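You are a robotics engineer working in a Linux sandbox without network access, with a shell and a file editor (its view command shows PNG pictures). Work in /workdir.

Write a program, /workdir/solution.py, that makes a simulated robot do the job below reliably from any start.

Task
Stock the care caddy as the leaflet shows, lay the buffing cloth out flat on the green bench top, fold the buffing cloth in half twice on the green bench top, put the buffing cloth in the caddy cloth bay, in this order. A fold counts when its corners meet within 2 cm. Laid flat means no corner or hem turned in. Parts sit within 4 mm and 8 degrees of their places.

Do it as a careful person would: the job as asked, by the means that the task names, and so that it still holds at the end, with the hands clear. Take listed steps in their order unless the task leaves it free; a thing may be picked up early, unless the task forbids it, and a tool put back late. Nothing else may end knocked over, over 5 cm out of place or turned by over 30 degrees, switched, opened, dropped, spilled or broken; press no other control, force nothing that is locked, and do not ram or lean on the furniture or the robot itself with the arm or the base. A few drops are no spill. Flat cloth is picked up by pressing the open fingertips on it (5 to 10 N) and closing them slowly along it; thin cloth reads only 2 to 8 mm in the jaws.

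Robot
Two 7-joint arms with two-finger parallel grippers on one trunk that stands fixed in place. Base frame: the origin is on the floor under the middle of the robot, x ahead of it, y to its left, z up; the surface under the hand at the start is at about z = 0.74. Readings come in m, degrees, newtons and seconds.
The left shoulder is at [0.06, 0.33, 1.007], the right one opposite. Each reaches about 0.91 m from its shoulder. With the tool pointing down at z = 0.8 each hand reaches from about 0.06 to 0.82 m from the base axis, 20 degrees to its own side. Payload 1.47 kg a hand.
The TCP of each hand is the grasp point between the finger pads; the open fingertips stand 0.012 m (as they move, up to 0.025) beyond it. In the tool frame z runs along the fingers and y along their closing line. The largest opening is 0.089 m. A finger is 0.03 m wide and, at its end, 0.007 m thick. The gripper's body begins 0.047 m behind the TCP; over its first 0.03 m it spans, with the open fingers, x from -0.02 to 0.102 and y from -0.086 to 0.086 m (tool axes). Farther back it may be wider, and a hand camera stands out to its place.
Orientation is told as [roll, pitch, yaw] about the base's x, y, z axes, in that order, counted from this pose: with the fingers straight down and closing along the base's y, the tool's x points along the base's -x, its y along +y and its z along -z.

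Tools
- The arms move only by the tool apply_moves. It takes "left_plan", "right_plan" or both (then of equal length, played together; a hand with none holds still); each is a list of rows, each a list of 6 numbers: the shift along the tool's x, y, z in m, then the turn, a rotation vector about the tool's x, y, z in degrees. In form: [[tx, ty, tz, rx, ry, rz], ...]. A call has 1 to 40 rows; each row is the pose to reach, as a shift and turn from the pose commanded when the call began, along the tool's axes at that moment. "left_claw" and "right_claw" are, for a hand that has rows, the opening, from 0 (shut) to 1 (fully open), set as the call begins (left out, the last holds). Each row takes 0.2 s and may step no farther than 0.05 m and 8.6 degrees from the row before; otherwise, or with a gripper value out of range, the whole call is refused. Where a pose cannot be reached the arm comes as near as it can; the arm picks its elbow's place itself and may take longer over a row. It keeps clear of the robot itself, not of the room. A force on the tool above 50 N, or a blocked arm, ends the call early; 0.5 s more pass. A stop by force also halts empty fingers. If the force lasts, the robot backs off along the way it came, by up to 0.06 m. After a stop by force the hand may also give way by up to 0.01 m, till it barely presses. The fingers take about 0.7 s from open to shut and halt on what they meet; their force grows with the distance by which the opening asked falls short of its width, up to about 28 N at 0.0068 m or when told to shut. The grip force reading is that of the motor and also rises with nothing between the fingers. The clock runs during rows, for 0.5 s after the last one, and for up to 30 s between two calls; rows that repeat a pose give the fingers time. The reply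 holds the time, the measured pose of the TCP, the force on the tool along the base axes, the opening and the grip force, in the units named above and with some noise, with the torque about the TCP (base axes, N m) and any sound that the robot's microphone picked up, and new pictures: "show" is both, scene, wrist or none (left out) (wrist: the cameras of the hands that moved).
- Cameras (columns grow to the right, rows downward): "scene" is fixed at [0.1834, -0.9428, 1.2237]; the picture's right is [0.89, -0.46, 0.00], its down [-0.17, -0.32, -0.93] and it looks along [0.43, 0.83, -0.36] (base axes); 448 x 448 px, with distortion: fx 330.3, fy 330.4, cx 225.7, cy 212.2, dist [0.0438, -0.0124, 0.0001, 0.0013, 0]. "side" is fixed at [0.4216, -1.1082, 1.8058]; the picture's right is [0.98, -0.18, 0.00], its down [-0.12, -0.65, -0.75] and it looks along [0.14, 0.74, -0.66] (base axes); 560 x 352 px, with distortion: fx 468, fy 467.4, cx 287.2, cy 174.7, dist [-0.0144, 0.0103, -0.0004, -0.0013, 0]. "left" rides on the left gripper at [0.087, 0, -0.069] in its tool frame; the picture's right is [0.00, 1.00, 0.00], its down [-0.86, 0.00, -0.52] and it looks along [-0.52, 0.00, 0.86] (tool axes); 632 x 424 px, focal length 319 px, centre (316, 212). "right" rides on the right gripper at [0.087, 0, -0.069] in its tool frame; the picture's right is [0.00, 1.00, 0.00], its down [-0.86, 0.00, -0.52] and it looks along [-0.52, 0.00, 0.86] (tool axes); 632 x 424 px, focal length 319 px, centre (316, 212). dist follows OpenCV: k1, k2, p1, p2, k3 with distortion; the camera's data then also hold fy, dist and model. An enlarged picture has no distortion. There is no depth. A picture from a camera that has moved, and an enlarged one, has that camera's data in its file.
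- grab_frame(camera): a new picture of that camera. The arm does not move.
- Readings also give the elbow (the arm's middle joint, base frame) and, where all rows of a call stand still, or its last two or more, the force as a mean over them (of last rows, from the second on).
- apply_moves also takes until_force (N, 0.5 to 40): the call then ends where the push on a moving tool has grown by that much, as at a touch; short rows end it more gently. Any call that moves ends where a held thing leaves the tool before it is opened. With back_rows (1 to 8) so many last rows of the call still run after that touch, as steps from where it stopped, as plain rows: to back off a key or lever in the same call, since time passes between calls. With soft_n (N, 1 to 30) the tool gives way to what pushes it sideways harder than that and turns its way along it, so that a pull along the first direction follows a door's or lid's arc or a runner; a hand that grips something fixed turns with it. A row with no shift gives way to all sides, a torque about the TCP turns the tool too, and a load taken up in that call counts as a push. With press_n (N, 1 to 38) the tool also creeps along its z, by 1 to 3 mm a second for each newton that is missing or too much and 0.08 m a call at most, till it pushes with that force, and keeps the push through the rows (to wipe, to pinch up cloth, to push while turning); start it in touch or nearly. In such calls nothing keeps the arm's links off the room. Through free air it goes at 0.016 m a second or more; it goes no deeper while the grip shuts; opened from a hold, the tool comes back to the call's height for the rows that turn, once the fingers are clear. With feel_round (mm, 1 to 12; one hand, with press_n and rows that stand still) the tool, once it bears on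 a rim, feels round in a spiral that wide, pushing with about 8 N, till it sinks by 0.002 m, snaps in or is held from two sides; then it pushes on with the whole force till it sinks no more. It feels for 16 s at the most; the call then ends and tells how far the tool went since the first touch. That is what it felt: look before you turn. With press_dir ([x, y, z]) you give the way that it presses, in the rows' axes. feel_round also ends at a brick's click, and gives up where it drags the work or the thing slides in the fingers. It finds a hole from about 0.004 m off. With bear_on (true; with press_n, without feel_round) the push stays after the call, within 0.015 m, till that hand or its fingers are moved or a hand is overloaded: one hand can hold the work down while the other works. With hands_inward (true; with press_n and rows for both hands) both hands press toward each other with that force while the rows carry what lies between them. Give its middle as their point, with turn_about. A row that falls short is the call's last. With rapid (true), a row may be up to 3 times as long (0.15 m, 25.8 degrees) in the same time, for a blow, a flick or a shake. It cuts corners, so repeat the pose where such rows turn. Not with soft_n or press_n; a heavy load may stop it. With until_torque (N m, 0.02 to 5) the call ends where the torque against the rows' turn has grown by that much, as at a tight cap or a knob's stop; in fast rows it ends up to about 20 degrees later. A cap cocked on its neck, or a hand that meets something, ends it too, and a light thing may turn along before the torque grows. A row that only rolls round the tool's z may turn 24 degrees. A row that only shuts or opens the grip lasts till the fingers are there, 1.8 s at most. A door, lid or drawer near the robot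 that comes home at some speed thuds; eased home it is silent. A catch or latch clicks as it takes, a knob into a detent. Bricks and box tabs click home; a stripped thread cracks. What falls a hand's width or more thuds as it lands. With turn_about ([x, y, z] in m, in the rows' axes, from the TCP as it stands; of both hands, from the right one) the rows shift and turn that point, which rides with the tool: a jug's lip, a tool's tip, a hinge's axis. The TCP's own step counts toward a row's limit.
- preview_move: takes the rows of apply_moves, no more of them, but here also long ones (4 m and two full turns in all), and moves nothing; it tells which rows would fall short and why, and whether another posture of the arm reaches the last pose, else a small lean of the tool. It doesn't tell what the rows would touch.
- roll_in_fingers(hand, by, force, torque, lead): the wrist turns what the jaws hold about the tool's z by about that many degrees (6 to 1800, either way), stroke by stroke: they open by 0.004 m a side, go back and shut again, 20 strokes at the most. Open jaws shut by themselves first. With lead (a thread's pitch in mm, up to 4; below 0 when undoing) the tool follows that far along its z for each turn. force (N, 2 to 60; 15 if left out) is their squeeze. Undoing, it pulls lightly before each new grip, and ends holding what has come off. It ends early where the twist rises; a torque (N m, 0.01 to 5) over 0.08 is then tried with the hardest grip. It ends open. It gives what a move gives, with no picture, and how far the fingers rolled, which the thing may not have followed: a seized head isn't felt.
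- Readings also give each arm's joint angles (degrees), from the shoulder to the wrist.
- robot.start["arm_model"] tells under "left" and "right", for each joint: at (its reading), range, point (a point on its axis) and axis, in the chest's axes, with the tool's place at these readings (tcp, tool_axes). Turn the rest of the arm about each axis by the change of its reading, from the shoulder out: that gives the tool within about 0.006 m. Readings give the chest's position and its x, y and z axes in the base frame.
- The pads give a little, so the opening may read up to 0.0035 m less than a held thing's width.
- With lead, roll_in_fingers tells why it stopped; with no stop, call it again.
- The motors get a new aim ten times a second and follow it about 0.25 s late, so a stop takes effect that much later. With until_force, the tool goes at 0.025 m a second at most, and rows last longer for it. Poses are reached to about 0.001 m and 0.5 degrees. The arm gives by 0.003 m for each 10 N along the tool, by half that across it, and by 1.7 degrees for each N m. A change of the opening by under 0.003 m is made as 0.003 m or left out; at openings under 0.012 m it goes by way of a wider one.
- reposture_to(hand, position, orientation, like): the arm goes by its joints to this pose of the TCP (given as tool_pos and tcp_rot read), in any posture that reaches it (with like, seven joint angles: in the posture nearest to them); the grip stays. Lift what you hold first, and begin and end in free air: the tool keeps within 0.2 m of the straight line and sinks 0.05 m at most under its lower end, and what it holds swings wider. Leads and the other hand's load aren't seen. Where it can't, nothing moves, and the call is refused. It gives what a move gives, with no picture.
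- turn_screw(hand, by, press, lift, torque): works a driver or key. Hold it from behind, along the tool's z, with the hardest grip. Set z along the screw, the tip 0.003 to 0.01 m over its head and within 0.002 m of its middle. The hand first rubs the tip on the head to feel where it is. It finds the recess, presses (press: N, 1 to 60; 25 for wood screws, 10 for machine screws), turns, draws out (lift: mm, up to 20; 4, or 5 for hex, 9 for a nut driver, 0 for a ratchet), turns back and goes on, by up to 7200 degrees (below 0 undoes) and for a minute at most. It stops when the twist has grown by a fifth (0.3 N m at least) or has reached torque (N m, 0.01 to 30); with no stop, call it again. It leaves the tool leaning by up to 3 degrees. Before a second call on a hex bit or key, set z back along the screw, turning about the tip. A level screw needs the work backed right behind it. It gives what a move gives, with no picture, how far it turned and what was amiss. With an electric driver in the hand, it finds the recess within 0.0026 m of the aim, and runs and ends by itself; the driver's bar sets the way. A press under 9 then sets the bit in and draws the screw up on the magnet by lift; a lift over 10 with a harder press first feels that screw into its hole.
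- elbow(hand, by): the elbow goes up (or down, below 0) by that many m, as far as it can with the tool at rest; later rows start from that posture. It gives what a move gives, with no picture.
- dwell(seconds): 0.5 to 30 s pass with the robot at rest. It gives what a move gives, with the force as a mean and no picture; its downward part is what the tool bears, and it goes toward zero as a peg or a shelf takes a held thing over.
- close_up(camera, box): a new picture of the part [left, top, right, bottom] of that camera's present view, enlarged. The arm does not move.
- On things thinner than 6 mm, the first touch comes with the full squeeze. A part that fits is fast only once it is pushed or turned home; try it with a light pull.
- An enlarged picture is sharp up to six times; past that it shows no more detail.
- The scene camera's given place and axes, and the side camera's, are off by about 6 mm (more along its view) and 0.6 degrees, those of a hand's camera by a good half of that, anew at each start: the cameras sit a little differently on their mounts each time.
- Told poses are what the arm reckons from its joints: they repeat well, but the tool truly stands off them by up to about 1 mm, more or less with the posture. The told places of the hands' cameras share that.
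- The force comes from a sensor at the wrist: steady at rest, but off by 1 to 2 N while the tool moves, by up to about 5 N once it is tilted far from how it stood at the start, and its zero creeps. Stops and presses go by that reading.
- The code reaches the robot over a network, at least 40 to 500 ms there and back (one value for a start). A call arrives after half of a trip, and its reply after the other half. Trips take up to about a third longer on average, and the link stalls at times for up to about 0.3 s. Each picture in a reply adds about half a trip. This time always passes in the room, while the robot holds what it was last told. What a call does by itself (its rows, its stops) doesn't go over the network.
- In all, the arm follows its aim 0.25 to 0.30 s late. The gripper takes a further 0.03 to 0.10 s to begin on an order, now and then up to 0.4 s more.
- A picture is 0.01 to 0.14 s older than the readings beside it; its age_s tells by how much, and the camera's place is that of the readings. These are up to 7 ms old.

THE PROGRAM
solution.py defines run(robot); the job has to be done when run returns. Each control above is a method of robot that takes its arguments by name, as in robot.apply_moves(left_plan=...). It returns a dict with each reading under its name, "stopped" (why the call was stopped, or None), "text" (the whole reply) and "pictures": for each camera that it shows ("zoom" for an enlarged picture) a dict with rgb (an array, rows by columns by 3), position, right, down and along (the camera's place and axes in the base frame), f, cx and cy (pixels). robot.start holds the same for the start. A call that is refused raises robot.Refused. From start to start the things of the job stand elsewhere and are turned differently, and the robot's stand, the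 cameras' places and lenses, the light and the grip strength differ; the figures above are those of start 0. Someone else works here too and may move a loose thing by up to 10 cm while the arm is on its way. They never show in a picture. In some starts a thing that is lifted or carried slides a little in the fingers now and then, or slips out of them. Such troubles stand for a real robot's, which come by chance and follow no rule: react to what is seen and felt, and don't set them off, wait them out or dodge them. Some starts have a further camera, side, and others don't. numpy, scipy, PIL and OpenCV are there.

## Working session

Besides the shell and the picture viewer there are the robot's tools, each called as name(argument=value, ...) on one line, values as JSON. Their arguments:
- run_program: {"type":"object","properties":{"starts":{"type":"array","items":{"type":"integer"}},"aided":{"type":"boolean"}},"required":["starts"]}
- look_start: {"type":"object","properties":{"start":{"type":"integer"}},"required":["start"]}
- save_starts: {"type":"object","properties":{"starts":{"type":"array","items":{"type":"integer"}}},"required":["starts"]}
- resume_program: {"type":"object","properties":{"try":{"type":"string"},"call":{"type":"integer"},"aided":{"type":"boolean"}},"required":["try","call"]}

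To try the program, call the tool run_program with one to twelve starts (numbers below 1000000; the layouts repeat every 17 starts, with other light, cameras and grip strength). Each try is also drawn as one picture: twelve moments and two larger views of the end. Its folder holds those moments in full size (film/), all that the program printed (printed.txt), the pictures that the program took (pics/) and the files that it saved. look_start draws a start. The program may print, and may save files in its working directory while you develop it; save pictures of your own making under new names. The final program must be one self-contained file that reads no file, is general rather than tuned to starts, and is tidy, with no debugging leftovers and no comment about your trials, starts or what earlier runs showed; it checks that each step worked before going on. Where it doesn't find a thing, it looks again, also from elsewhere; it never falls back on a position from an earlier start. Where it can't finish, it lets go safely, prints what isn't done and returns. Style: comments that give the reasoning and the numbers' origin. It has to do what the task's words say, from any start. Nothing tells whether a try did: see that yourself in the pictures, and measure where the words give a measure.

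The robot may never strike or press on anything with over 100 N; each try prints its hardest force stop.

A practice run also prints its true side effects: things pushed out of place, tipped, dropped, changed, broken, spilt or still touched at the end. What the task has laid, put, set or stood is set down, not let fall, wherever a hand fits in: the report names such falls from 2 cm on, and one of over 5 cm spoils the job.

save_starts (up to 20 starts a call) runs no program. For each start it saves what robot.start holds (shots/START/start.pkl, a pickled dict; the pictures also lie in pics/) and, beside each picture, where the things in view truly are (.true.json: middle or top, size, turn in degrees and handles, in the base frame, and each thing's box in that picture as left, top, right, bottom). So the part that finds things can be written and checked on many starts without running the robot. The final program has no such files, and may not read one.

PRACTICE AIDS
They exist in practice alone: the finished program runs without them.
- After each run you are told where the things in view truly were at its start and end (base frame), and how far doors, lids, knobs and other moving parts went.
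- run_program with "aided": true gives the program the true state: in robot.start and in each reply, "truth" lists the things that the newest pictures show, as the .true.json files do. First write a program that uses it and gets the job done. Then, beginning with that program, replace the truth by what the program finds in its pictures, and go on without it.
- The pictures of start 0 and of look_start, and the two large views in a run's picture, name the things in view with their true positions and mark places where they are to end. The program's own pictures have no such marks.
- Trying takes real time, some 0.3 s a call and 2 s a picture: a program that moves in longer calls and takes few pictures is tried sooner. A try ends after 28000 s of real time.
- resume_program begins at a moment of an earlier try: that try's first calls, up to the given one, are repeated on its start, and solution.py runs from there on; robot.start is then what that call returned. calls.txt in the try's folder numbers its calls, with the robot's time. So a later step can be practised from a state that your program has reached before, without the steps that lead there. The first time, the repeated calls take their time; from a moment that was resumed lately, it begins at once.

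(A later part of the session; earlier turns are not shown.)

run_program(starts=[102,103,104,107,109,110,112,113,114,115,117,118], aided=true)

```text
start 102: the program ran to its end; ended at 1426 s after 748 calls; force stops 0; side effects: none; picture: runs/117_start102/film.png
truly, at the start (base frame, m): guitar polish bottle middle [0.393, -0.368, 0.796], turned -91.0 degrees; lemon oil bottle middle [0.301, -0.284, 0.789], turned 161.0 degrees; fret paste tin middle [0.343, -0.108, 0.753], turned 46.0 degrees; string cleaner stick middle [0.376, -0.268, 0.78], turned 46.0 degrees; fret eraser middle [0.445, 0.059, 0.754], turned -123.0 degrees; dusting brush middle [0.466, -0.008, 0.79], turned -83.0 degrees; buffing cloth middle [0.529, 0.203, 0.759], its own corners [[0.486, 0.209, 0.741], [0.553, 0.142, 0.741], [0.571, 0.15, 0.801], [0.548, 0.329, 0.742]], 25% lying open; green bench top top [0.677, 0.035, 0.74], turned 90.0 degrees; caddy cloth bay top [0.532, -0.136, 0.746], turned 90.0 degrees; care caddy middle [0.532, -0.202, 0.757], turned -90.0 degrees
truly, at the end (base frame, m): guitar polish bottle middle [0.598, -0.329, 0.804], turned -91.0 degrees; lemon oil bottle middle [0.599, -0.262, 0.797], turned 162.0 degrees; fret paste tin middle [0.531, -0.329, 0.775], turned -140.0 degrees; string cleaner stick middle [0.536, -0.262, 0.788], turned 126.0 degrees; fret eraser middle [0.466, -0.328, 0.774], turned -89.0 degrees; dusting brush middle [0.473, -0.259, 0.798], turned -111.0 degrees; buffing cloth middle [0.408, 0.166, 0.743], its own corners [[0.345, 0.316, 0.741], [0.34, 0.313, 0.741], [0.337, 0.023, 0.741], [0.339, 0.02, 0.741]], 50% lying open; green bench top top [0.677, 0.035, 0.74], turned 90.0 degrees; caddy cloth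 bay top [0.532, -0.136, 0.746], turned 90.0 degrees; care caddy middle [0.532, -0.202, 0.757], turned -90.0 degrees; preamp valve middle [0.631, -0.66, 0.786], turned -90.0 degrees; power valve middle [0.695, -0.66, 0.801], turned -90.0 degrees; preamp valve middle [0.631, -0.724, 0.786], turned -90.0 degrees

start 103: the program ran to its end; ended at 1503 s after 812 calls; force stops 0; side effects: none; picture: runs/117_start103/film.png
truly, at the start (base frame, m): guitar polish bottle middle [0.472, -0.277, 0.796], turned -102.0 degrees; lemon oil bottle middle [0.44, -0.167, 0.789], turned 165.0 degrees; fret paste tin middle [0.452, 0.079, 0.753], turned -10.0 degrees; string cleaner stick middle [0.455, -0.377, 0.78], turned -75.0 degrees; fret eraser middle [0.649, 0.032, 0.754], turned 3.0 degrees; dusting brush middle [0.504, -0.018, 0.79], turned -80.0 degrees; buffing cloth middle [0.573, 0.195, 0.76], its own corners [[0.522, 0.193, 0.741], [0.558, 0.101, 0.741], [0.502, 0.182, 0.759], [0.661, 0.281, 0.741]], 21% lying open; green bench top top [0.777, 0.035, 0.74], turned 90.0 degrees; caddy cloth bay top [0.632, -0.136, 0.746], turned 90.0 degrees; care caddy middle [0.632, -0.202, 0.757], turned -90.0 degrees; care kit leaflet middle [0.923, 0.028, 0.873], turned -69.0 degrees
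truly, at the end (base frame, m): guitar polish bottle middle [0.699, -0.33, 0.804], turned -102.0 degrees; lemon oil bottle middle [0.699, -0.261, 0.797], turned -135.0 degrees; fret paste tin middle [0.633, -0.329, 0.775], turned 68.0 degrees; string cleaner stick middle [0.637, -0.262, 0.788], turned -65.0 degrees; fret eraser middle [0.566, -0.328, 0.774], turned 90.0 degrees; dusting brush middle [0.571, -0.26, 0.798], turned -40.0 degrees; buffing cloth middle [0.588, 0.167, 0.743], its own corners [[0.43, 0.033, 0.742], [0.711, 0.025, 0.758], [0.744, 0.295, 0.75], [0.473, 0.31, 0.752]], 96% lying open; green bench top top [0.777, 0.035, 0.74], turned 90.0 degrees; caddy cloth bay top [0.632, -0.136, 0.746], turned 90.0 degrees; care caddy middle [0.632, -0.202, 0.757], turned -90.0 degrees

start 104: the program ran to its end; ended at 1499 s after 745 calls; force stops 0; side effects: none; picture: runs/117_start104/film.png
truly, at the start (base frame, m): guitar polish bottle middle [0.354, -0.129, 0.796], turned 0.0 degrees; lemon oil bottle middle [0.486, 0.029, 0.789], turned -49.0 degrees; fret paste tin middle [0.429, -0.204, 0.753], turned -172.0 degrees; string cleaner stick middle [0.405, -0.314, 0.78], turned -56.0 degrees; fret eraser middle [0.359, 0.0, 0.754], turned -66.0 degrees; dusting brush middle [0.546, 0.051, 0.79], turned -124.0 degrees; buffing cloth middle [0.515, 0.221, 0.758], its own corners [[0.478, 0.229, 0.741], [0.504, 0.122, 0.741], [0.451, 0.195, 0.745], [0.596, 0.329, 0.741]], 23% lying open; green bench top top [0.727, 0.035, 0.74], turned 90.0 degrees; caddy cloth bay top [0.582, -0.136, 0.746], turned 90.0 degrees; care caddy middle [0.582, -0.202, 0.757], turned -90.0 degrees
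truly, at the end (base frame, m): guitar polish bottle middle [0.649, -0.329, 0.804], turned -3.0 degrees; lemon oil bottle middle [0.649, -0.261, 0.797], turned -39.0 degrees; fret paste tin middle [0.582, -0.328, 0.775], turned 16.0 degrees; string cleaner stick middle [0.585, -0.262, 0.788], turned -53.0 degrees; fret eraser middle [0.516, -0.328, 0.774], turned -90.0 degrees; dusting brush middle [0.522, -0.26, 0.798], turned -164.0 degrees; buffing cloth middle [0.54, 0.147, 0.743], its own corners [[0.379, 0.274, 0.747], [0.613, 0.302, 0.741], [0.627, 0.014, 0.743], [0.438, -0.001, 0.752]], 82% lying open; green bench top top [0.727, 0.035, 0.74], turned 90.0 degrees; caddy cloth bay top [0.582, -0.136, 0.746], turned 90.0 degrees; care caddy middle [0.582, -0.202, 0.757], turned -90.0 degrees; preamp valve middle [0.681, -0.66, 0.786], turned -90.0 degrees

start 107: the program ran to its end; ended at 1174 s after 603 calls; force stops 0; side effects: none; picture: runs/117_start107/film.png
truly, at the start (base frame, m): guitar polish bottle middle [0.313, -0.271, 0.796], turned -43.0 degrees; lemon oil bottle middle [0.381, -0.307, 0.789], turned 110.0 degrees; fret paste tin middle [0.362, -0.105, 0.753], turned -145.0 degrees; string cleaner stick middle [0.324, -0.195, 0.78], turned -144.0 degrees; fret eraser middle [0.461, 0.058, 0.754], turned -138.0 degrees; dusting brush middle [0.373, -0.033, 0.79], turned -64.0 degrees; buffing cloth middle [0.484, 0.199, 0.76], its own corners [[0.437, 0.175, 0.741], [0.488, 0.11, 0.741], [0.421, 0.15, 0.763], [0.538, 0.288, 0.744]], 21% lying open; green bench top top [0.677, 0.085, 0.74], turned 90.0 degrees; caddy cloth bay top [0.532, -0.086, 0.746], turned 90.0 degrees; care caddy middle [0.532, -0.152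, 0.757], turned -90.0 degrees
truly, at the end (base frame, m): guitar polish bottle middle [0.599, -0.28, 0.804], turned -43.0 degrees; lemon oil bottle middle [0.597, -0.212, 0.797], turned 171.0 degrees; fret paste tin middle [0.531, -0.28, 0.775], turned -54.0 degrees; string cleaner stick middle [0.535, -0.211, 0.788], turned -144.0 degrees; fret eraser middle [0.467, -0.278, 0.774], turned -90.0 degrees; dusting brush middle [0.473, -0.21, 0.798], turned -104.0 degrees; buffing cloth middle [0.502, 0.2, 0.743], its own corners [[0.359, 0.34, 0.741], [0.56, 0.343, 0.748], [0.604, 0.058, 0.748], [0.375, 0.051, 0.741]], 83% lying open; green bench top top [0.677, 0.085, 0.74], turned 90.0 degrees; caddy cloth bay top [0.532, -0.086, 0.746], turned 90.0 degrees; care caddy middle [0.532, -0.152, 0.757], turned -90.0 degrees; preamp valve middle [0.631, -0.61, 0.786], turned -90.0 degrees; preamp valve middle [0.631, -0.674, 0.786], turned -90.0 degrees; power valve middle [0.695, -0.61, 0.801], turned -90.0 degrees

start 109: the program ran to its end; ended at 1354 s after 672 calls; force stops 0; side effects: none; picture: runs/117_start109/film.png
truly, at the start (base frame, m): guitar polish bottle middle [0.365, -0.163, 0.796], turned -120.0 degrees; lemon oil bottle middle [0.333, -0.273, 0.789], turned 77.0 degrees; fret paste tin middle [0.32, 0.146, 0.753], turned -50.0 degrees; string cleaner stick middle [0.285, -0.28, 0.78], turned -107.0 degrees; fret eraser middle [0.343, -0.029, 0.754], turned 161.0 degrees; dusting brush middle [0.341, 0.026, 0.79], turned -79.0 degrees; buffing cloth middle [0.458, 0.246, 0.763], its own corners [[0.408, 0.25, 0.741], [0.428, 0.142, 0.741], [0.392, 0.236, 0.796], [0.547, 0.356, 0.741]], 23% lying open; green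 bench top top [0.677, 0.135, 0.74], turned 90.0 degrees; caddy cloth bay top [0.532, -0.036, 0.746], turned 90.0 degrees; care caddy middle [0.532, -0.102, 0.757], turned -90.0 degrees
truly, at the end (base frame, m): guitar polish bottle middle [0.599, -0.229, 0.804], turned -119.0 degrees; lemon oil bottle middle [0.597, -0.161, 0.797], turned 137.0 degrees; fret paste tin middle [0.531, -0.229, 0.775], turned 31.0 degrees; string cleaner stick middle [0.536, -0.163, 0.788], turned 173.0 degrees; fret eraser middle [0.466, -0.228, 0.774], turned 90.0 degrees; dusting brush middle [0.472, -0.16, 0.798], turned -79.0 degrees; buffing cloth middle [0.48, 0.245, 0.745], its own corners [[0.524, 0.444, 0.746], [0.398, 0.241, 0.757], [0.54, 0.081, 0.741], [0.329, 0.255, 0.743]], 49% lying open; green bench top top [0.677, 0.135, 0.74], turned 90.0 degrees; caddy cloth bay top [0.532, -0.036, 0.746], turned 90.0 degrees; preamp valve middle [0.631, -0.56, 0.786], turned -90.0 degrees; preamp valve middle [0.631, -0.624, 0.786], turned -90.0 degrees; power valve middle [0.695, -0.56, 0.801], turned -90.0 degrees; care caddy middle [0.532, -0.102, 0.757], turned -90.0 degrees; preamp valve middle [0.695, -0.624, 0.786], turned -90.0 degrees; valve rack middle [0.695, -0.592, 0.751], turned -90.0 degrees; power valve middle [0.759, -0.56, 0.801], turned -90.0 degrees

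start 110: the program ran to its end; ended at 1490 s after 825 calls; force stops 0; side effects: none; picture: runs/117_start110/film.png
truly, at the start (base frame, m): guitar polish bottle middle [0.425, -0.294, 0.796], turned 102.0 degrees; lemon oil bottle middle [0.397, -0.032, 0.789], turned 66.0 degrees; fret paste tin middle [0.39, -0.108, 0.753], turned -176.0 degrees; string cleaner stick middle [0.447, -0.206, 0.78], turned 14.0 degrees; fret eraser middle [0.354, -0.169, 0.754], turned 158.0 degrees; dusting brush middle [0.397, 0.1, 0.79], turned -61.0 degrees; buffing cloth middle [0.532, 0.272, 0.762], its own corners [[0.487, 0.279, 0.741], [0.52, 0.2, 0.741], [0.488, 0.265, 0.787], [0.623, 0.382, 0.742]], 22% lying open; green bench top top [0.727, 0.085, 0.74], turned 90.0 degrees; caddy cloth bay top [0.582, -0.086, 0.746], turned 90.0 degrees; care caddy middle [0.582, -0.152, 0.757], turned -90.0 degrees
truly, at the end (base frame, m): guitar polish bottle middle [0.65, -0.28, 0.804], turned 102.0 degrees; lemon oil bottle middle [0.65, -0.211, 0.797], turned 125.0 degrees; fret paste tin middle [0.583, -0.278, 0.775], turned -96.0 degrees; string cleaner stick middle [0.587, -0.212, 0.788], turned 14.0 degrees; fret eraser middle [0.517, -0.278, 0.774], turned 90.0 degrees; dusting brush middle [0.523, -0.209, 0.798], turned 92.0 degrees; buffing cloth middle [0.519, 0.208, 0.742], its own corners [[0.667, 0.345, 0.742], [0.667, 0.067, 0.746], [0.373, 0.064, 0.741], [0.379, 0.355, 0.741]], 98% lying open; green bench top top [0.727, 0.085, 0.74], turned 90.0 degrees; caddy cloth bay top [0.584, -0.086, 0.746], turned 90.0 degrees; care caddy middle [0.583, -0.152, 0.757], turned -90.0 degrees; preamp valve middle [0.681, -0.61, 0.786],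 turned -90.0 degrees; preamp valve middle [0.681, -0.674, 0.786], turned -90.0 degrees

start 112: the program ran to its end; ended at 1476 s after 796 calls; force stops 0; side effects: none; picture: runs/117_start112/film.png
truly, at the start (base frame, m): guitar polish bottle middle [0.478, -0.105, 0.796], turned 101.0 degrees; lemon oil bottle middle [0.519, -0.294, 0.789], turned -167.0 degrees; fret paste tin middle [0.491, 0.04, 0.753], turned 52.0 degrees; string cleaner stick middle [0.526, -0.358, 0.78], turned -166.0 degrees; fret eraser middle [0.538, -0.179, 0.754], turned 72.0 degrees; dusting brush middle [0.545, -0.052, 0.79], turned -72.0 degrees; buffing cloth middle [0.668, 0.249, 0.762], its own corners [[0.618, 0.238, 0.741], [0.677, 0.16, 0.741], [0.611, 0.212, 0.769], [0.735, 0.334, 0.743]], 19% lying open; green bench top top [0.827, 0.035, 0.74], turned 90.0 degrees; caddy cloth bay top [0.682, -0.136, 0.746], turned 90.0 degrees; care caddy middle [0.682, -0.202, 0.757], turned -90.0 degrees
truly, at the end (base frame, m): guitar polish bottle middle [0.749, -0.329, 0.804], turned 106.0 degrees; lemon oil bottle middle [0.748, -0.262, 0.797], turned 148.0 degrees; fret paste tin middle [0.681, -0.329, 0.775], turned -77.0 degrees; string cleaner stick middle [0.686, -0.261, 0.788], turned -156.0 degrees; fret eraser middle [0.616, -0.328, 0.774], turned 90.0 degrees; dusting brush middle [0.623, -0.26, 0.798], turned -77.0 degrees; buffing cloth middle [0.714, 0.159, 0.748], its own corners [[0.529, 0.21, 0.741], [0.779, 0.27, 0.741], [0.752, 0.015, 0.741], [0.748, 0.245, 0.754]], 40% lying open; green bench top top [0.827, 0.035, 0.74], turned 90.0 degrees; caddy cloth bay top [0.682, -0.136, 0.746], turned 90.0 degrees; care caddy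 middle [0.682, -0.202, 0.757], turned -90.0 degrees

start 113: the program ran to its end; ended at 1473 s after 829 calls; force stops 0; side effects: none; picture: runs/117_start113/film.png
truly, at the start (base frame, m): guitar polish bottle middle [0.443, -0.049, 0.796], turned -155.0 degrees; lemon oil bottle middle [0.441, -0.231, 0.789], turned -49.0 degrees; fret paste tin middle [0.618, 0.106, 0.753], turned 8.0 degrees; string cleaner stick middle [0.498, -0.103, 0.78], turned 164.0 degrees; fret eraser middle [0.412, 0.017, 0.754], turned -49.0 degrees; dusting brush middle [0.511, 0.123, 0.79], turned -92.0 degrees; buffing cloth middle [0.629, 0.312, 0.758], its own corners [[0.574, 0.296, 0.741], [0.619, 0.217, 0.741], [0.668, 0.203, 0.744], [0.677, 0.418, 0.742]], 27% lying open; green bench top top [0.777, 0.135, 0.74], turned 90.0 degrees; caddy cloth bay top [0.632, -0.036, 0.746], turned 90.0 degrees; care caddy middle [0.632, -0.102, 0.757], turned -90.0 degrees
truly, at the end (base frame, m): guitar polish bottle middle [0.699, -0.23, 0.804], turned -156.0 degrees; lemon oil bottle middle [0.698, -0.161, 0.797], turned 10.0 degrees; fret paste tin middle [0.632, -0.229, 0.775], turned 87.0 degrees; string cleaner stick middle [0.636, -0.162, 0.788], turned 164.0 degrees; fret eraser middle [0.565, -0.228, 0.774], turned -90.0 degrees; dusting brush middle [0.572, -0.159, 0.798], turned -52.0 degrees; buffing cloth middle [0.639, 0.263, 0.743], its own corners [[0.512, 0.134, 0.742], [0.559, 0.424, 0.741], [0.641, 0.411, 0.741], [0.602, 0.118, 0.745]], 64% lying open; green bench top top [0.777, 0.135, 0.74], turned 90.0 degrees; caddy cloth bay top [0.632, -0.036, 0.746], turned 90.0 degrees; preamp valve middle [0.731, -0.56, 0.786], turned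 -90.0 degrees; care caddy middle [0.632, -0.102, 0.757], turned -90.0 degrees

start 114: the program ran to its end; ended at 1349 s after 653 calls; force stops 0; side effects: none; picture: runs/117_start114/film.png
truly, at the start (base frame, m): guitar polish bottle middle [0.301, -0.18, 0.796], turned 37.0 degrees; lemon oil bottle middle [0.37, -0.057, 0.789], turned 36.0 degrees; fret paste tin middle [0.308, 0.043, 0.753], turned 35.0 degrees; string cleaner stick middle [0.31, -0.047, 0.78], turned 146.0 degrees; fret eraser middle [0.356, 0.217, 0.754], turned -167.0 degrees; dusting brush middle [0.421, 0.234, 0.79], turned -113.0 degrees; buffing cloth middle [0.554, 0.369, 0.765], its own corners [[0.506, 0.347, 0.741], [0.6, 0.295, 0.741], [0.508, 0.337, 0.797], [0.563, 0.488, 0.741]], 19% lying open; green bench top top [0.677, 0.235, 0.74], turned 90.0 degrees; caddy cloth bay top [0.532, 0.064, 0.746], turned 90.0 degrees; care caddy middle [0.532, -0.002, 0.757], turned -90.0 degrees; care kit leaflet middle [0.813, 0.095, 0.873], turned -70.0 degrees
truly, at the end (base frame, m): guitar polish bottle middle [0.599, -0.129, 0.804], turned 38.0 degrees; lemon oil bottle middle [0.598, -0.061, 0.797], turned 56.0 degrees; fret paste tin middle [0.532, -0.13, 0.775], turned 135.0 degrees; string cleaner stick middle [0.536, -0.061, 0.788], turned 147.0 degrees; fret eraser middle [0.467, -0.127, 0.774], turned -90.0 degrees; dusting brush middle [0.472, -0.06, 0.798], turned -82.0 degrees; buffing cloth middle [0.565, 0.33, 0.753], its own corners [[0.538, 0.442, 0.741], [0.578, 0.219, 0.756], [0.533, 0.241, 0.741], [0.513, 0.48, 0.741]], 27% lying open; green bench top top [0.677, 0.235, 0.74], turned 90.0 degrees; caddy cloth bay top [0.532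, 0.064, 0.746], turned 90.0 degrees; preamp valve middle [0.631, -0.46, 0.786], turned -90.0 degrees; preamp valve middle [0.631, -0.524, 0.786], turned -90.0 degrees; power valve middle [0.695, -0.46, 0.801], turned -90.0 degrees; preamp valve middle [0.695, -0.524, 0.786], turned -90.0 degrees; valve rack middle [0.695, -0.492, 0.751], turned -90.0 degrees; power valve middle [0.759, -0.46, 0.801], turned -90.0 degrees; rectifier valve middle [0.759, -0.524, 0.793], turned -90.0 degrees

start 115: the program ran to its end; ended at 1496 s after 728 calls; force stops 0; side effects: none; picture: runs/117_start115/film.png
truly, at the start (base frame, m): guitar polish bottle middle [0.444, -0.11, 0.796], turned -80.0 degrees; lemon oil bottle middle [0.414, -0.052, 0.789], turned 115.0 degrees; fret paste tin middle [0.417, 0.132, 0.753], turned -9.0 degrees; string cleaner stick middle [0.446, -0.185, 0.78], turned 160.0 degrees; fret eraser middle [0.496, -0.249, 0.754], turned 68.0 degrees; dusting brush middle [0.495, 0.033, 0.79], turned -62.0 degrees; buffing cloth middle [0.603, 0.281, 0.761], its own corners [[0.564, 0.252, 0.741], [0.651, 0.207, 0.741], [0.575, 0.227, 0.757], [0.639, 0.386, 0.743]], 18% lying open; green bench top top [0.777, 0.135, 0.74], turned 90.0 degrees; caddy cloth bay top [0.632, -0.036, 0.746], turned 90.0 degrees; care caddy middle [0.632, -0.102, 0.757], turned -90.0 degrees
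truly, at the end (base frame, m): guitar polish bottle middle [0.698, -0.23, 0.804], turned -90.0 degrees; lemon oil bottle middle [0.699, -0.162, 0.797], turned 125.0 degrees; fret paste tin middle [0.632, -0.23, 0.775], turned 67.0 degrees; string cleaner stick middle [0.636, -0.162, 0.788], turned 149.0 degrees; fret eraser middle [0.567, -0.228, 0.774], turned 90.0 degrees; dusting brush middle [0.572, -0.16, 0.798], turned -32.0 degrees; buffing cloth middle [0.497, 0.322, 0.755], its own corners [[0.596, 0.462, 0.742], [0.537, 0.331, 0.741], [0.484, 0.184, 0.763], [0.481, 0.309, 0.755]], 31% lying open; green bench top top [0.777, 0.135, 0.74], turned 90.0 degrees; caddy cloth bay top [0.632, -0.036, 0.746], turned 90.0 degrees; preamp valve middle [0.731, -0.56, 0.786], turned -90.0 degrees; care caddy middle [0.632, -0.102, 0.757], turned -90.0 degrees

start 117: the program ran to its end; ended at 1175 s after 546 calls; force stops 0; side effects: none; picture: runs/117_start117/film.png
truly, at the start (base frame, m): guitar polish bottle middle [0.327, -0.288, 0.796], turned 5.0 degrees; lemon oil bottle middle [0.269, -0.314, 0.789], turned 17.0 degrees; fret paste tin middle [0.312, -0.213, 0.753], turned -35.0 degrees; string cleaner stick middle [0.241, -0.244, 0.78], turned -46.0 degrees; fret eraser middle [0.261, -0.005, 0.754], turned 46.0 degrees; dusting brush middle [0.355, 0.096, 0.79], turned -52.0 degrees; buffing cloth middle [0.472, 0.24, 0.764], its own corners [[0.431, 0.229, 0.741], [0.485, 0.145, 0.741], [0.425, 0.237, 0.784], [0.522, 0.361, 0.741]], 19% lying open; green bench top top [0.627, 0.085, 0.74], turned 90.0 degrees; caddy cloth bay top [0.482, -0.086, 0.746], turned 90.0 degrees; care caddy middle [0.482, -0.152, 0.757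], turned -90.0 degrees; care kit leaflet middle [0.746, 0.042, 0.873], turned -85.0 degrees
truly, at the end (base frame, m): guitar polish bottle middle [0.548, -0.28, 0.804], turned 5.0 degrees; lemon oil bottle middle [0.549, -0.213, 0.797], turned 56.0 degrees; fret paste tin middle [0.484, -0.279, 0.775], turned 64.0 degrees; string cleaner stick middle [0.487, -0.212, 0.788], turned 44.0 degrees; fret eraser middle [0.417, -0.278, 0.774], turned 90.0 degrees; dusting brush middle [0.423, -0.209, 0.798], turned -93.0 degrees; buffing cloth middle [0.514, 0.191, 0.748], its own corners [[0.395, 0.318, 0.741], [0.573, 0.231, 0.746], [0.483, 0.086, 0.768], [0.451, 0.086, 0.75]], 46% lying open; green bench top top [0.627, 0.085, 0.74], turned 90.0 degrees; caddy cloth bay top [0.482, -0.086, 0.746], turned 90.0 degrees; care caddy middle [0.482, -0.152, 0.757], turned -90.0 degrees; preamp valve middle [0.581, -0.61, 0.786], turned -90.0 degrees; power valve middle [0.645, -0.61, 0.801], turned -90.0 degrees; preamp valve middle [0.581, -0.674, 0.786], turned -90.0 degrees; preamp valve middle [0.645, -0.674, 0.786], turned -90.0 degrees; power valve middle [0.709, -0.61, 0.801], turned -90.0 degrees; valve rack middle [0.645, -0.642, 0.751], turned -90.0 degrees

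start 118: the program ran to its end; ended at 1515 s after 746 calls; force stops 0; side effects: none; picture: runs/117_start118/film.png
truly, at the start (base frame, m): guitar polish bottle middle [0.512, -0.39, 0.796], turned 53.0 degrees; lemon oil bottle middle [0.607, 0.042, 0.789], turned -81.0 degrees; fret paste tin middle [0.48, -0.098, 0.753], turned 61.0 degrees; string cleaner stick middle [0.548, -0.098, 0.78], turned -133.0 degrees; fret eraser middle [0.514, -0.233, 0.754], turned -36.0 degrees; dusting brush middle [0.524, 0.08, 0.79], turned -102.0 degrees; buffing cloth middle [0.684, 0.25, 0.758], its own corners [[0.646, 0.248, 0.741], [0.682, 0.154, 0.741], [0.631, 0.237, 0.741], [0.78, 0.337, 0.741]], 25% lying open; green bench top top [0.827, 0.035, 0.74], turned 90.0 degrees; caddy cloth bay top [0.682, -0.136, 0.746], turned 90.0 degrees; care caddy middle [0.682, -0.202, 0.757], turned -90.0 degrees
truly, at the end (base frame, m): guitar polish bottle middle [0.749, -0.33, 0.804], turned 63.0 degrees; lemon oil bottle middle [0.749, -0.262, 0.797], turned -71.0 degrees; fret paste tin middle [0.683, -0.329, 0.775], turned 172.0 degrees; string cleaner stick middle [0.686, -0.261, 0.788], turned -133.0 degrees; fret eraser middle [0.616, -0.327, 0.774], turned -90.0 degrees; dusting brush middle [0.623, -0.259, 0.798], turned -61.0 degrees; buffing cloth middle [0.599, 0.144, 0.744], its own corners [[0.512, 0.0, 0.741], [0.453, 0.267, 0.762], [0.735, 0.293, 0.742], [0.745, 0.01, 0.741]], 88% lying open; green bench top top [0.827, 0.035, 0.74], turned 90.0 degrees; caddy cloth bay top [0.682, -0.136, 0.746], turned 90.0 degrees; care caddy middle [0.682, -0.202, 0.757], turned -90.0 degrees
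```

```bash
cd /workdir; cat dev/sum.py; python3 dev/sum.py 117
```

```text
import sys,glob,re
for d in sorted(glob.glob(f'/workdir/runs/{sys.argv[1]}_*'),key=lambda s:int(s.split('start')[1])):
    out=[]
    for l in open(d+'/log.txt'):
        if 'LOOK' in l:
            m=re.search(r'folds=(\w+) open=([\d.]+)',l); a=re.search(r'apart (\d+)',l); n='neat=1' in l
            out.append(('B' if 'bay=1' in l else 'F'+m[1]+':' if m[1]!='None' else '')+(m[2].lstrip('0') if not a else '('+a[1]+')')+('*' if n else ''))
        elif ' chose ' in l:
            v=eval('['+l.split('] [')[-1]); out.append(('a' if v[0] else 'I')+('<' if v[1]<0 else '>')+('c' if v[2]>270 else 's' if v[2]<200 else ''))
        elif ' wipe ' in l: out.append('W%d'%l.count('['))
        elif ' fold ' in l: out.append('fold')
        elif ' again ' in l: out.append('again')
        elif ' away ' in l: out.append('away')
        elif ' trail ' in l: out.append('T')
        elif ' trailed ' in l: out.append('t')
        elif ' join ' in l: out.append('J')
        elif ' shift [' in l: out.append('S')
        elif ' raised ' in l: out.append('r'+l.split('[')[-1].strip()[:-1])
        elif ' scoop ' in l: out.append('w'+'/'.join(re.findall(r' w([\d.]+)',l)))
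        elif 'stacked' in l: out.append('st'+l.split()[-1][0])
        elif ' stretched' in l: out[-1]+='+'
        elif 'With the cloth' in l:
            s='!!'+l[16:60].strip()
            if s not in out[-2:]: out.append(s)
        elif 'BOXED' in l: out.append('BOX') if 'BOX' not in out[-2:] else 0
        elif l.startswith('DONE'): out.append('DONE')
        elif l.startswith('rt'): out.append(l.strip())
        elif 'Error' in l or 'Failed:' in l: out.append('['+l.strip()[-60:]+']')
    print(d.split('/')[-1],' '.join(out))
117_start102 .26 T t .20 .24 T t .25 J+ .20 .26 T t .37 J .36 J+ .47 J+ .60 .63 I>c+ .90 W2 .98* fold F1:(11)* again F2:(54) T t .55 J+ .61 J+ .87 S .87 W2 .97 W1 .98 W1+ .99* fold F1:(3)* again F2:(14)* stT away w8.0 B(12) T t .36 J+ .66 I>c+ .88 W2 .96 W2 .97 I>c+ .87 W2 .97 S .96 W1 .99* S .99* fold F1:(6)* rt 2456 1426.1 []
117_start103 .22 T t .12 .19 T t .30 J+ .26 .31 T t .22 J+ .56 J+ .48 J+ .86 W2+++ .93 W1 .97 W1 .98 W1 .98 I>c+ .87 W2+ .94 W1 1.00 W1 1.00 W1 !!there is no clear way for the right arm. 1.00 I>c+ .88 W2+++ 1.00* fold F1:(13)* again F2:(191) T t .33 J+ .38 J .38 J+ .59 I>+ .67 .73 I>c+ .77 W1 !!there is no clear way for the right arm. .77 W1 .78 I>c+ .73 W2 .78 W2+ !!there is no clear way for the left and right .83 W1 .84 W1 !!there is no clear way for the right arm. .84 I>c+ .87 W2 .97 W1 .98 rt 2427 1503.4 []
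117_start104 .24 T t .35 J .30 J+ .46 J+ .44 I>c+ .74 .76 I>c+ .92 W2 .98 W1 1.00* fold F1:(22)* again F2:(26)* stF T t .54 J .54 J+ .62 J+ .87 W2 .98 W2 1.01* S 1.01* fold F1:(203) W1 F1:(200) W1 !!there is no clear way for the left arm. F1:(200) T t .25 J+ .58 I>c+ .88 W2 .98 W2 1.00* S 1.00* fold F1:(6)* again F2:(31)* stF T t .33 J+ .44 J+ .83 rt 2407 1498.5 []
117_start107 .21 T t .18 .25 T t .28 J+ .55 I>c+ .79 .83 I>c+ .91 W2 1.00* S .99* fold F1:(13)* again F2:(55) T t .26 J+ .39 J .38 J+ .46 .52 I>c+ !!the right hand did not get to [0.4 0.1 1.2]. .43 I>c+ !!the right hand did not get to [0.4 0.1 1.2]. .50 I>c+ .34 .43 I<+ .35 .40 I>c+ .26 .36 I>c+ .26 T t .31 J+ .61 I>c+ .84 rt 2452 1174.0 []
117_start109 .23 T t .39 J+ .48 I>c+ .69 .74 I>c+ .71 I>c+ .73 W1 .81 W1 .83 S .83 W1 .85 W1 .87 W1 .92 W1 .93 W1 !!there is no clear way for the right arm. .93 I>c+ .43 T t .24 J .25 J+ .49 T t .41 J+ .98 S .98* fold F1:(27)* again F2:(205) T t .18 .21 T t .29 J+ .37 I>c+ .42 J !!the right hand did not get to [0.5 0.1 0.9]. .45 I>c+ .54 I<+ .39 T t .34 J+ .45 rt 2450 1353.8 []
117_start110 .21 T t .57 J+ .61 J+ .86 W2 .99* fold F1:(5)* again F2:(33) T t .26 J+ .32 I>c+ .40 .46 I>c+ .60 I>c+ .73 W1 .75 W1 .77 W2 .77 a>c .77 W1 .80 W1 !!there is no clear way for the right arm. .80 W1 .79 S .96 W1 .97 W1 .97 a> .95 I>c+ .90 W1 1.00* S 1.00* fold F1:(13)* again F2:(27)* stF T t .57 J+ .62 J+ .85 W2 .99* S .99 rt 2411 1490.1 []
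117_start112 .19 T t .07 .21 T t .29 J+ .73 a>c+ .76 S .80 W1 .78 S .79 W2 .83 W2 !!there is no clear way for the right arm. .83 W1+++ .87 W1+ .93 W1 .99* S .98 I>c+ .90 W1 .90 W1 .92 W1+++ .98* S .99* fold F1:(7)* again F2:(90) T t .16 .29 T t .30 J+ .45 T t .44 J+ .61 J+ .86 W1 .91 W1 .90 W1 .99* S 1.00* fold F1:(14)* again F2:(116) T t .48 J+ .42 J+ .39 rt 2433 1475.8 []
117_start113 .26 T t .27 J+ .31 .34 T t .36 J .34 J+ .46 I>s+ .40 .51 I>c+ .32 .40 I>c+ .37 .44 a<+ .43 .64 I>c+ .72 W2++ .82 W2 .83 W2+++ .88 S .91 W2+++ .98 W1 .98* fold F1:(33) W1 F1:(33) W1 F1:(33) I>c+ .34 .49 I< .48 I>c+ .62 I>c+ .91 W2++++ .95 W2 !!there is no clear way for the right arm. .95 W1 .91 I>c+ .92 W1 1.00* fold F1:(27) W2 F1:(27) W1 !!there is no clear way for the right arm. F1:(27) I>c+ .31 .50 I< .50 I>c+ .64 rt 2412 1472.7 []
117_start114 .19 T t .38 J+ .52 .62 I<+ .46 T t .37 J+ .24 .29 T t .34 J !!no hand can get its camera over the cloth. .36 T t .41 J+ .46 J+ .73 I<+ .58 I<+ !!the right hand did not get to [0.4 0.2 1.2]. .78 I<+ .80 W1 .83 W2 .98 S .96 W1 .97 W1 .97 W1 .98 I>c+ .89 W2 .99 W1 .98 W1 .98 I>c+ !!the arms have no clear way with the cloth. .26 T .29 I>c+ .52 a>c+ .25 BOX rt 2464 1348.7 []
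117_start115 .19 T t .22 J+ .38 J+ .79 I>c+ .88 W2++ .99 W1 1.00 I>c+ .87 W1 .90 W1 1.00* fold F1:(7)* again F2:(190) T t .39 J+ .48 J+ .86 W2 .91 W2++++ .99* S .99* fold F1:(20)* again F2:(92) T t .48 J .47 J+ .58 J .60 J+ .77 a<+ .70 I>c+ .60 I>c+ .41 T t .24 J .23 J !!the right hand did not get to [0.5 0.2 0.9]. .27 T t .27 J .27 rt 2458 1496.4 []
117_start117 .19 T t .34 J .33 J+ .30 T t .27 J .26 J+ .36 I>+ .54 J+ .38 J+ .87 W2 1.00* fold F1:(19)* again F2:(69) T t .29 J+ .40 T t .33 J .32 J+ .27 J+ .58 T t .43 J .44 J+ .54 a>s+ .34 T t .39 J+ .42 rt 2431 1175.0 []
117_start118 .25 T t .18 .26 T t .32 J+ .49 J+ .78 .82 I>c+ .88 W1 .91 W2++ 1.00* fold F1:(4)* again F2:(114) T t .49 J+ .63 J+ .81 I>c+ .91 W1 1.00 W2 1.01 I>c+ .88 W1+ .91 W1++ .94 W1 1.01* fold F1:(5)* again F2:(62) T t .31 J .30 J+ .47 T t .36 J !!the arms have no clear way with the cloth. .45 I<+ .60 J+ .73 a>+ .89 rt 2475 1515.3 []
```

```bash
cd /workdir && for d in runs/117_start*; do echo == $d; grep -A7 -B1 ' again ' $d/log.txt | grep -v 'lifted\|^--' | cut -c1-230 | awk '/LOOK/{sub(/whole=True bay=0 /,""); print; next} /again|ridge|shut|laid|felt/{print}' ; done | cut -c1-215
```

```text
== runs/117_start102
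#346 t=676 LOOK folds=1 open=0.50 neat=1 sides [146, 297, 146, 295] stray 5 mid [414, 157] truth [[357, 8, 743], [330, 299, 745], [332, 298, 748], [367, 4, 742]] 0.51 0.752 apart 11
#346 t=676 again [-96, -90]
#354 t=690 ridge r[470, 164, 745] yaw186 ln15 sw-0 F[-0.7, -1.9, 13.5] w35.5
#357 t=699 shut r[469, 164, 746] yaw186 ln16 sw-1 F[0.2, -0.5, 6.3] w4.5
#359 t=708 laid r[470, 135, 770] yaw90 ln16 sw6 F[-0.2, 0.2, 0.2] w4.0
#367 t=719 LOOK folds=2 open=0.23 neat=0 sides [144, 142, 149, 134] stray 21 mid [408, 154] truth [[311, 178, 743], [318, 186, 741], [344, 140, 741], [316, 186, 749]] 0.24 0.771 apart 54
#376 t=742 shut l[350, 175, 746] yaw87 ln0 sw-34 F[0.7, 0.0, 2.4] w2.4
#504 t=967 LOOK folds=1 open=0.50 neat=1 sides [149, 293, 147, 297] stray 5 mid [408, 161] truth [[339, 16, 745], [340, 14, 743], [336, 309, 744], [336, 308, 746]] 0.5 0.753 apart 3
#504 t=967 again [-91, -90]
#512 t=981 ridge r[464, 166, 745] yaw182 ln15 sw-3 F[-0.1, 0.8, 12.8] w34.7
#515 t=986 shut r[465, 162, 746] yaw181 ln16 sw-2 F[-0.3, -1.2, 5.9] w7.7
#517 t=994 laid r[470, 134, 770] yaw90 ln16 sw5 F[-0.4, 0.1, -0.2] w7.2
#525 t=1005 LOOK folds=2 open=0.25 neat=1 sides [153, 149, 140, 146] stray 9 mid [407, 147] truth [[308, 153, 753], [307, 151, 749], [307, 146, 742], [306, 160, 741]] 0.26 0.768 apart 14
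#534 t=1020 felt [33, 36]
== runs/117_start103
#480 t=858 LOOK folds=1 open=0.51 neat=1 sides [301, 147, 297, 149] stray 6 mid [515, 167] truth [[449, 321, 741], [436, 26, 744], [439, 19, 747], [443, 309, 741]] 0.51 0.753 apart 13
#483 t=865 again [-88, -90]
#492 t=877 ridge l[573, 163, 745] yaw177 ln15 sw-55 F[0.1, -0.6, 14.1] w36.8
#495 t=891 shut l[572, 163, 746] yaw177 ln16 sw-55 F[-1.2, -0.4, 6.4] w4.4
#497 t=899 laid l[575, 135, 771] yaw90 ln16 sw-43 F[-0.7, -0.2, 0.1] w4.0
#507 t=914 LOOK folds=2 open=0.23 neat=0 sides [158, 141, 141, 128] stray 16 mid [522, 162] truth [[441, 156, 741], [421, 193, 745], [418, 187, 744], [591, 105, 741]] 0.24 0.78 apart 191
#514 t=930 shut l[459, 184, 744] yaw80 ln1 sw-23 F[-1.0, 0.0, 2.7] w2.0
== runs/117_start104
#318 t=612 LOOK folds=1 open=0.51 neat=1 sides [149, 298, 148, 300] stray 4 mid [459, 166] truth [[385, 308, 744], [385, 309, 742], [389, 13, 741], [394, 24, 759]] 0.5 0.759 apart 22
#321 t=621 again [-90, -90]
#329 t=634 ridge l[517, 165, 743] yaw180 ln15 sw-47 F[0.1, 0.8, 13.8] w37.2
#332 t=644 shut l[517, 165, 746] yaw181 ln16 sw-47 F[-0.7, 0.5, 6.2] w8.8
#334 t=652 laid l[519, 136, 771] yaw90 ln16 sw-36 F[0.0, -0.1, 0.5] w7.7
#344 t=669 LOOK folds=2 open=0.25 neat=1 sides [157, 145, 142, 149] stray 5 mid [465, 177] truth [[392, 228, 741], [384, 223, 741], [369, 216, 741], [383, 217, 762]] 0.26 0.762 apart 26
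#356 t=694 felt [26, 39]
#647 t=1274 LOOK folds=1 open=0.51 neat=1 sides [149, 296, 150, 299] stray 4 mid [459, 164] truth [[388, 14, 745], [392, 15, 744], [387, 310, 744], [390, 305, 745]] 0.5 0.753 apart 6
#650 t=1282 again [-90, -90]
#658 t=1296 ridge l[516, 163, 741] yaw181 ln16 sw-46 F[0.0, -0.1, 13.8] w36.1
#661 t=1307 shut l[517, 163, 745] yaw180 ln16 sw-45 F[0.2, -0.5, 7.4] w4.0
#665 t=1318 laid l[519, 137, 771] yaw90 ln16 sw-45 F[0.2, -0.7, 0.2] w4.0
#675 t=1336 LOOK folds=2 open=0.26 neat=1 sides [157, 156, 144, 144] stray 10 mid [465, 165] truth [[367, 187, 751], [366, 183, 751], [368, 186, 742], [384, 208, 750]] 0.27 0.757 apart 31
#688 t=1362 felt [7, 38]
== runs/117_start107
#270 t=465 LOOK folds=1 open=0.51 neat=1 sides [302, 148, 300, 146] stray 9 mid [426, 218] truth [[343, 75, 741], [363, 368, 741], [374, 375, 744], [340, 81, 742]] 0.52 0.753 apart 13
#273 t=474 again [-86, -90]
#281 t=485 ridge l[482, 214, 738] yaw175 ln15 sw-48 F[-0.9, 0.9, 17.6] w40.0
#284 t=499 shut l[483, 214, 745] yaw175 ln15 sw-48 F[0.8, 0.7, 5.9] w7.3
#286 t=506 laid l[474, 185, 771] yaw90 ln16 sw-35 F[-0.2, -0.2, -0.6] w6.5
#296 t=522 LOOK folds=2 open=0.27 neat=0 sides [181, 162, 140, 143] stray 27 mid [420, 221] truth [[317, 243, 741], [342, 280, 741], [353, 284, 741], [328, 259, 741]] 0.28 0.765 apart 55
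#303 t=543 shut l[395, 160, 744] yaw158 ln0 sw-50 F[0.3, -0.6, 2.8] w3.6
== runs/117_start109
#468 t=932 LOOK folds=1 open=0.50 neat=1 sides [302, 147, 293, 146] stray 12 mid [419, 268] truth [[338, 141, 743], [384, 427, 741], [359, 416, 741], [337, 124, 744]] 0.51 0.757 apart 27
#471 t=940 again [-86, -90]
#480 t=953 ridge l[476, 263, 745] yaw176 ln15 sw-43 F[0.8, 1.3, 13.4] w35.3
#483 t=958 shut l[475, 263, 746] yaw176 ln16 sw-43 F[-0.6, 1.2, 7.4] w10.6
#485 t=965 laid l[469, 234, 770] yaw90 ln16 sw-28 F[0.1, 0.4, 0.4] w3.3
#495 t=982 LOOK folds=2 open=0.23 neat=0 sides [158, 93, 203, 172] stray 48 mid [400, 235] truth [[327, 219, 745], [490, 278, 741], [294, 218, 741], [300, 204, 753]] 0.24 0.778 apart 205
#502 t=998 shut l[415, 279, 746] yaw172 ln0 sw-30 F[0.4, 0.4, 2.0] w4.0
== runs/117_start110
#299 t=474 LOOK folds=1 open=0.51 neat=1 sides [294, 147, 299, 148] stray 2 mid [460, 215] truth [[385, 68, 745], [387, 66, 741], [391, 362, 741], [389, 361, 745]] 0.51 0.749 apart 5
#302 t=483 again [-89, -90]
#310 t=494 ridge l[518, 213, 745] yaw179 ln15 sw-49 F[0.2, -0.1, 13.3] w35.1
#313 t=499 shut l[518, 213, 746] yaw179 ln16 sw-48 F[0.0, 0.2, 5.6] w4.1
#315 t=507 laid l[519, 185, 771] yaw90 ln16 sw-36 F[-0.1, 0.2, -0.1] w4.1
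#325 t=523 LOOK folds=2 open=0.26 neat=0 sides [157, 163, 142, 142] stray 16 mid [465, 216] truth [[368, 242, 749], [367, 241, 741], [371, 248, 741], [383, 270, 741]] 0.27 0.758 apart 33
#333 t=544 shut l[404, 234, 745] yaw76 ln0 sw-37 F[-0.4, 0.1, 2.4] w1.5
#335 t=552 shut l[406, 235, 745] yaw76 ln0 sw-36 F[0.1, 0.3, 6.0] w6.0
#696 t=1242 LOOK folds=1 open=0.51 neat=1 sides [302, 145, 300, 147] stray 10 mid [469, 220] truth [[418, 374, 742], [409, 365, 741], [391, 71, 742], [390, 81, 744]] 0.51 0.756 apart 13
#699 t=1252 again [-86, -90]
#707 t=1263 ridge l[527, 215, 745] yaw175 ln15 sw-48 F[1.5, -0.9, 12.9] w35.1
#710 t=1272 shut l[525, 215, 746] yaw176 ln15 sw-48 F[0.3, 0.6, 5.1] w6.9
#712 t=1280 laid l[519, 185, 771] yaw90 ln16 sw-35 F[0.2, 0.0, 0.0] w6.4
#722 t=1296 LOOK folds=2 open=0.26 neat=1 sides [160, 145, 144, 148] stray 11 mid [470, 227] truth [[398, 277, 742], [395, 280, 749], [374, 264, 743], [384, 271, 746]] 0.26 0.763 apart 27
#734 t=1318 felt [10, 37]
== runs/117_start112
#472 t=821 LOOK folds=1 open=0.50 neat=1 sides [149, 295, 145, 295] stray 9 mid [559, 164] truth [[488, 306, 747], [495, 13, 744], [489, 15, 741], [490, 309, 741]] 0.5 0.756 apart 7
#474 t=827 again [-90, -90]
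#482 t=841 ridge l[616, 164, 743] yaw180 ln15 sw-55 F[0.2, -0.3, 14.2] w34.0
#485 t=850 shut l[616, 165, 745] yaw180 ln16 sw-55 F[0.1, 1.0, 6.2] w7.2
#487 t=858 laid l[619, 135, 771] yaw90 ln16 sw-43 F[0.4, 0.5, -0.8] w6.8
#497 t=874 LOOK folds=2 open=0.23 neat=0 sides [107, 147, 185, 150] stray 33 mid [563, 175] truth [[498, 237, 749], [472, 153, 742], [471, 151, 741], [501, 212, 764]] 0.24 0.771 apart 90
#505 t=892 shut l[536, 225, 746] yaw56 ln10 sw-32 F[0.8, 0.9, 2.0] w3.6
#713 t=1295 LOOK folds=1 open=0.51 neat=1 sides [299, 147, 297, 149] stray 8 mid [561, 165] truth [[491, 18, 751], [490, 21, 741], [496, 315, 741], [496, 307, 753]] 0.52 0.753 apart 14
#716 t=1303 again [-89, -90]
#724 t=1315 ridge l[618, 161, 743] yaw179 ln15 sw-54 F[0.2, 0.6, 14.1] w35.2
#727 t=1324 shut l[618, 161, 745] yaw179 ln16 sw-54 F[-1.8, 0.6, 7.1] w6.8
#729 t=1332 laid l[619, 135, 770] yaw90 ln16 sw-41 F[-0.2, 1.1, -0.1] w6.5
#739 t=1348 LOOK folds=2 open=0.21 neat=0 sides [181, 176, 137, 83] stray 36 mid [555, 166] truth [[477, 224, 743], [473, 175, 741], [500, 173, 741], [561, 144, 741]] 0.22 0.784 apart 116
#747 t=1370 shut l[512, 209, 744] yaw64 ln0 sw-30 F[0.0, 0.9, 2.2] w5.5
== runs/117_start113
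== runs/117_start114
== runs/117_start115
#334 t=629 LOOK folds=1 open=0.51 neat=1 sides [296, 147, 296, 149] stray 5 mid [512, 256] truth [[437, 109, 743], [439, 402, 741], [444, 407, 741], [440, 112, 741]] 0.52 0.75 apart 7
#337 t=636 again [-90, -90]
#345 t=649 ridge l[570, 255, 745] yaw180 ln15 sw-52 F[-0.6, 0.3, 14.8] w34.7
#348 t=654 shut l[570, 255, 746] yaw179 ln15 sw-52 F[-0.8, 0.0, 6.7] w3.9
#350 t=662 laid l[575, 235, 771] yaw90 ln16 sw-36 F[0.0, -0.3, -0.4] w3.6
#360 t=679 LOOK folds=2 open=0.26 neat=0 sides [156, 144, 166, 144] stray 23 mid [525, 265] truth [[423, 300, 741], [612, 283, 743], [422, 288, 741], [422, 294, 742]] 0.27 0.768 apart 190
#367 t=700 shut l[455, 278, 745] yaw241 ln0 sw-62 F[-0.3, 0.2, 2.3] w3.1
#488 t=942 LOOK folds=1 open=0.51 neat=1 sides [148, 297, 148, 298] stray 7 mid [513, 264] truth [[440, 410, 743], [444, 124, 759], [448, 117, 741], [441, 410, 741]] 0.53 0.759 apart 20
#491 t=950 again [-91, -90]
#499 t=964 ridge l[571, 265, 744] yaw181 ln15 sw-51 F[0.3, 0.6, 13.8] w36.4
#502 t=973 shut l[570, 265, 746] yaw181 ln16 sw-51 F[-0.1, 0.3, 5.8] w8.1
#504 t=981 laid l[574, 235, 771] yaw90 ln16 sw-35 F[0.2, 0.1, -0.3] w7.3
#515 t=1000 LOOK folds=2 open=0.27 neat=0 sides [170, 147, 143, 155] stray 24 mid [515, 273] truth [[466, 355, 741], [432, 273, 765], [416, 285, 741], [441, 323, 749]] 0.27 0.77 apart 92
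#523 t=1021 shut l[454, 274, 744] yaw77 ln1 sw-24 F[-0.2, 0.0, 3.0] w2.8
== runs/117_start117
#304 t=608 LOOK folds=1 open=0.51 neat=1 sides [149, 302, 145, 297] stray 7 mid [382, 214] truth [[315, 58, 741], [313, 70, 756], [306, 356, 744], [305, 355, 741]] 0.51 0.756 apart 19
#307 t=615 again [-90, -90]
#316 t=629 ridge l[440, 213, 745] yaw181 ln15 sw-43 F[-0.5, -0.9, 13.7] w35.2
#319 t=634 shut l[439, 214, 745] yaw180 ln16 sw-42 F[-1.3, -0.9, 7.2] w4.0
#324 t=646 laid l[440, 184, 771] yaw90 ln16 sw-44 F[0.0, -0.7, -0.5] w4.0
#334 t=663 LOOK folds=2 open=0.20 neat=0 sides [146, 155, 158, 94] stray 20 mid [387, 208] truth [[294, 240, 741], [310, 260, 756], [360, 220, 741], [338, 245, 744]] 0.2 0.783 apart 69
#341 t=682 shut l[342, 239, 745] yaw230 ln0 sw-78 F[0.0, 0.2, 2.8] w4.8
== runs/117_start118
#314 t=566 LOOK folds=1 open=0.51 neat=1 sides [297, 148, 299, 149] stray 4 mid [561, 165] truth [[491, 311, 741], [486, 16, 741], [488, 18, 743], [487, 310, 742]] 0.5 0.75 apart 4
#316 t=573 again [-89, -90]
#324 t=586 ridge l[618, 163, 742] yaw179 ln15 sw-54 F[1.6, 0.6, 13.0] w37.2
#327 t=592 shut l[618, 163, 745] yaw179 ln16 sw-54 F[-0.4, -0.6, 6.4] w3.9
#329 t=600 laid l[620, 135, 771] yaw90 ln16 sw-41 F[-0.5, 0.0, 0.1] w3.9
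#339 t=617 LOOK folds=2 open=0.21 neat=0 sides [153, 103, 115, 197] stray 41 mid [578, 141] truth [[515, 84, 741], [486, 161, 744], [495, 165, 741], [541, 61, 741]] 0.22 0.769 apart 114
#347 t=637 shut l[564, 97, 743] yaw148 ln0 sw-29 F[-0.4, 0.5, 2.5] w0.0
#349 t=647 shut l[565, 97, 743] yaw149 ln0 sw-29 F[-0.3, 1.2, 7.4] w3.1
#564 t=1084 LOOK folds=1 open=0.51 neat=1 sides [300, 147, 297, 150] stray 5 mid [560, 165] truth [[489, 313, 741], [485, 19, 741], [484, 15, 742], [489, 308, 743]] 0.5 0.751 apart 5
#566 t=1091 again [-89, -90]
#575 t=1105 ridge l[616, 163, 740] yaw179 ln16 sw-55 F[0.1, 0.0, 11.7] w45.9
#578 t=1115 shut l[617, 162, 745] yaw179 ln16 sw-54 F[-0.9, -0.5, 6.5] w3.9
#580 t=1124 laid l[620, 137, 772] yaw90 ln16 sw-42 F[0.0, 0.1, 0.3] w3.6
#590 t=1141 LOOK folds=2 open=0.29 neat=0 sides [180, 149, 159, 145] stray 9 mid [548, 151] truth [[461, 175, 741], [436, 152, 741], [446, 162, 742], [478, 198, 742]] 0.3 0.76 apart 62
#598 t=1161 shut l[479, 151, 744] yaw85 ln0 sw-30 F[-0.1, 0.4, 2.8] w3.6
```

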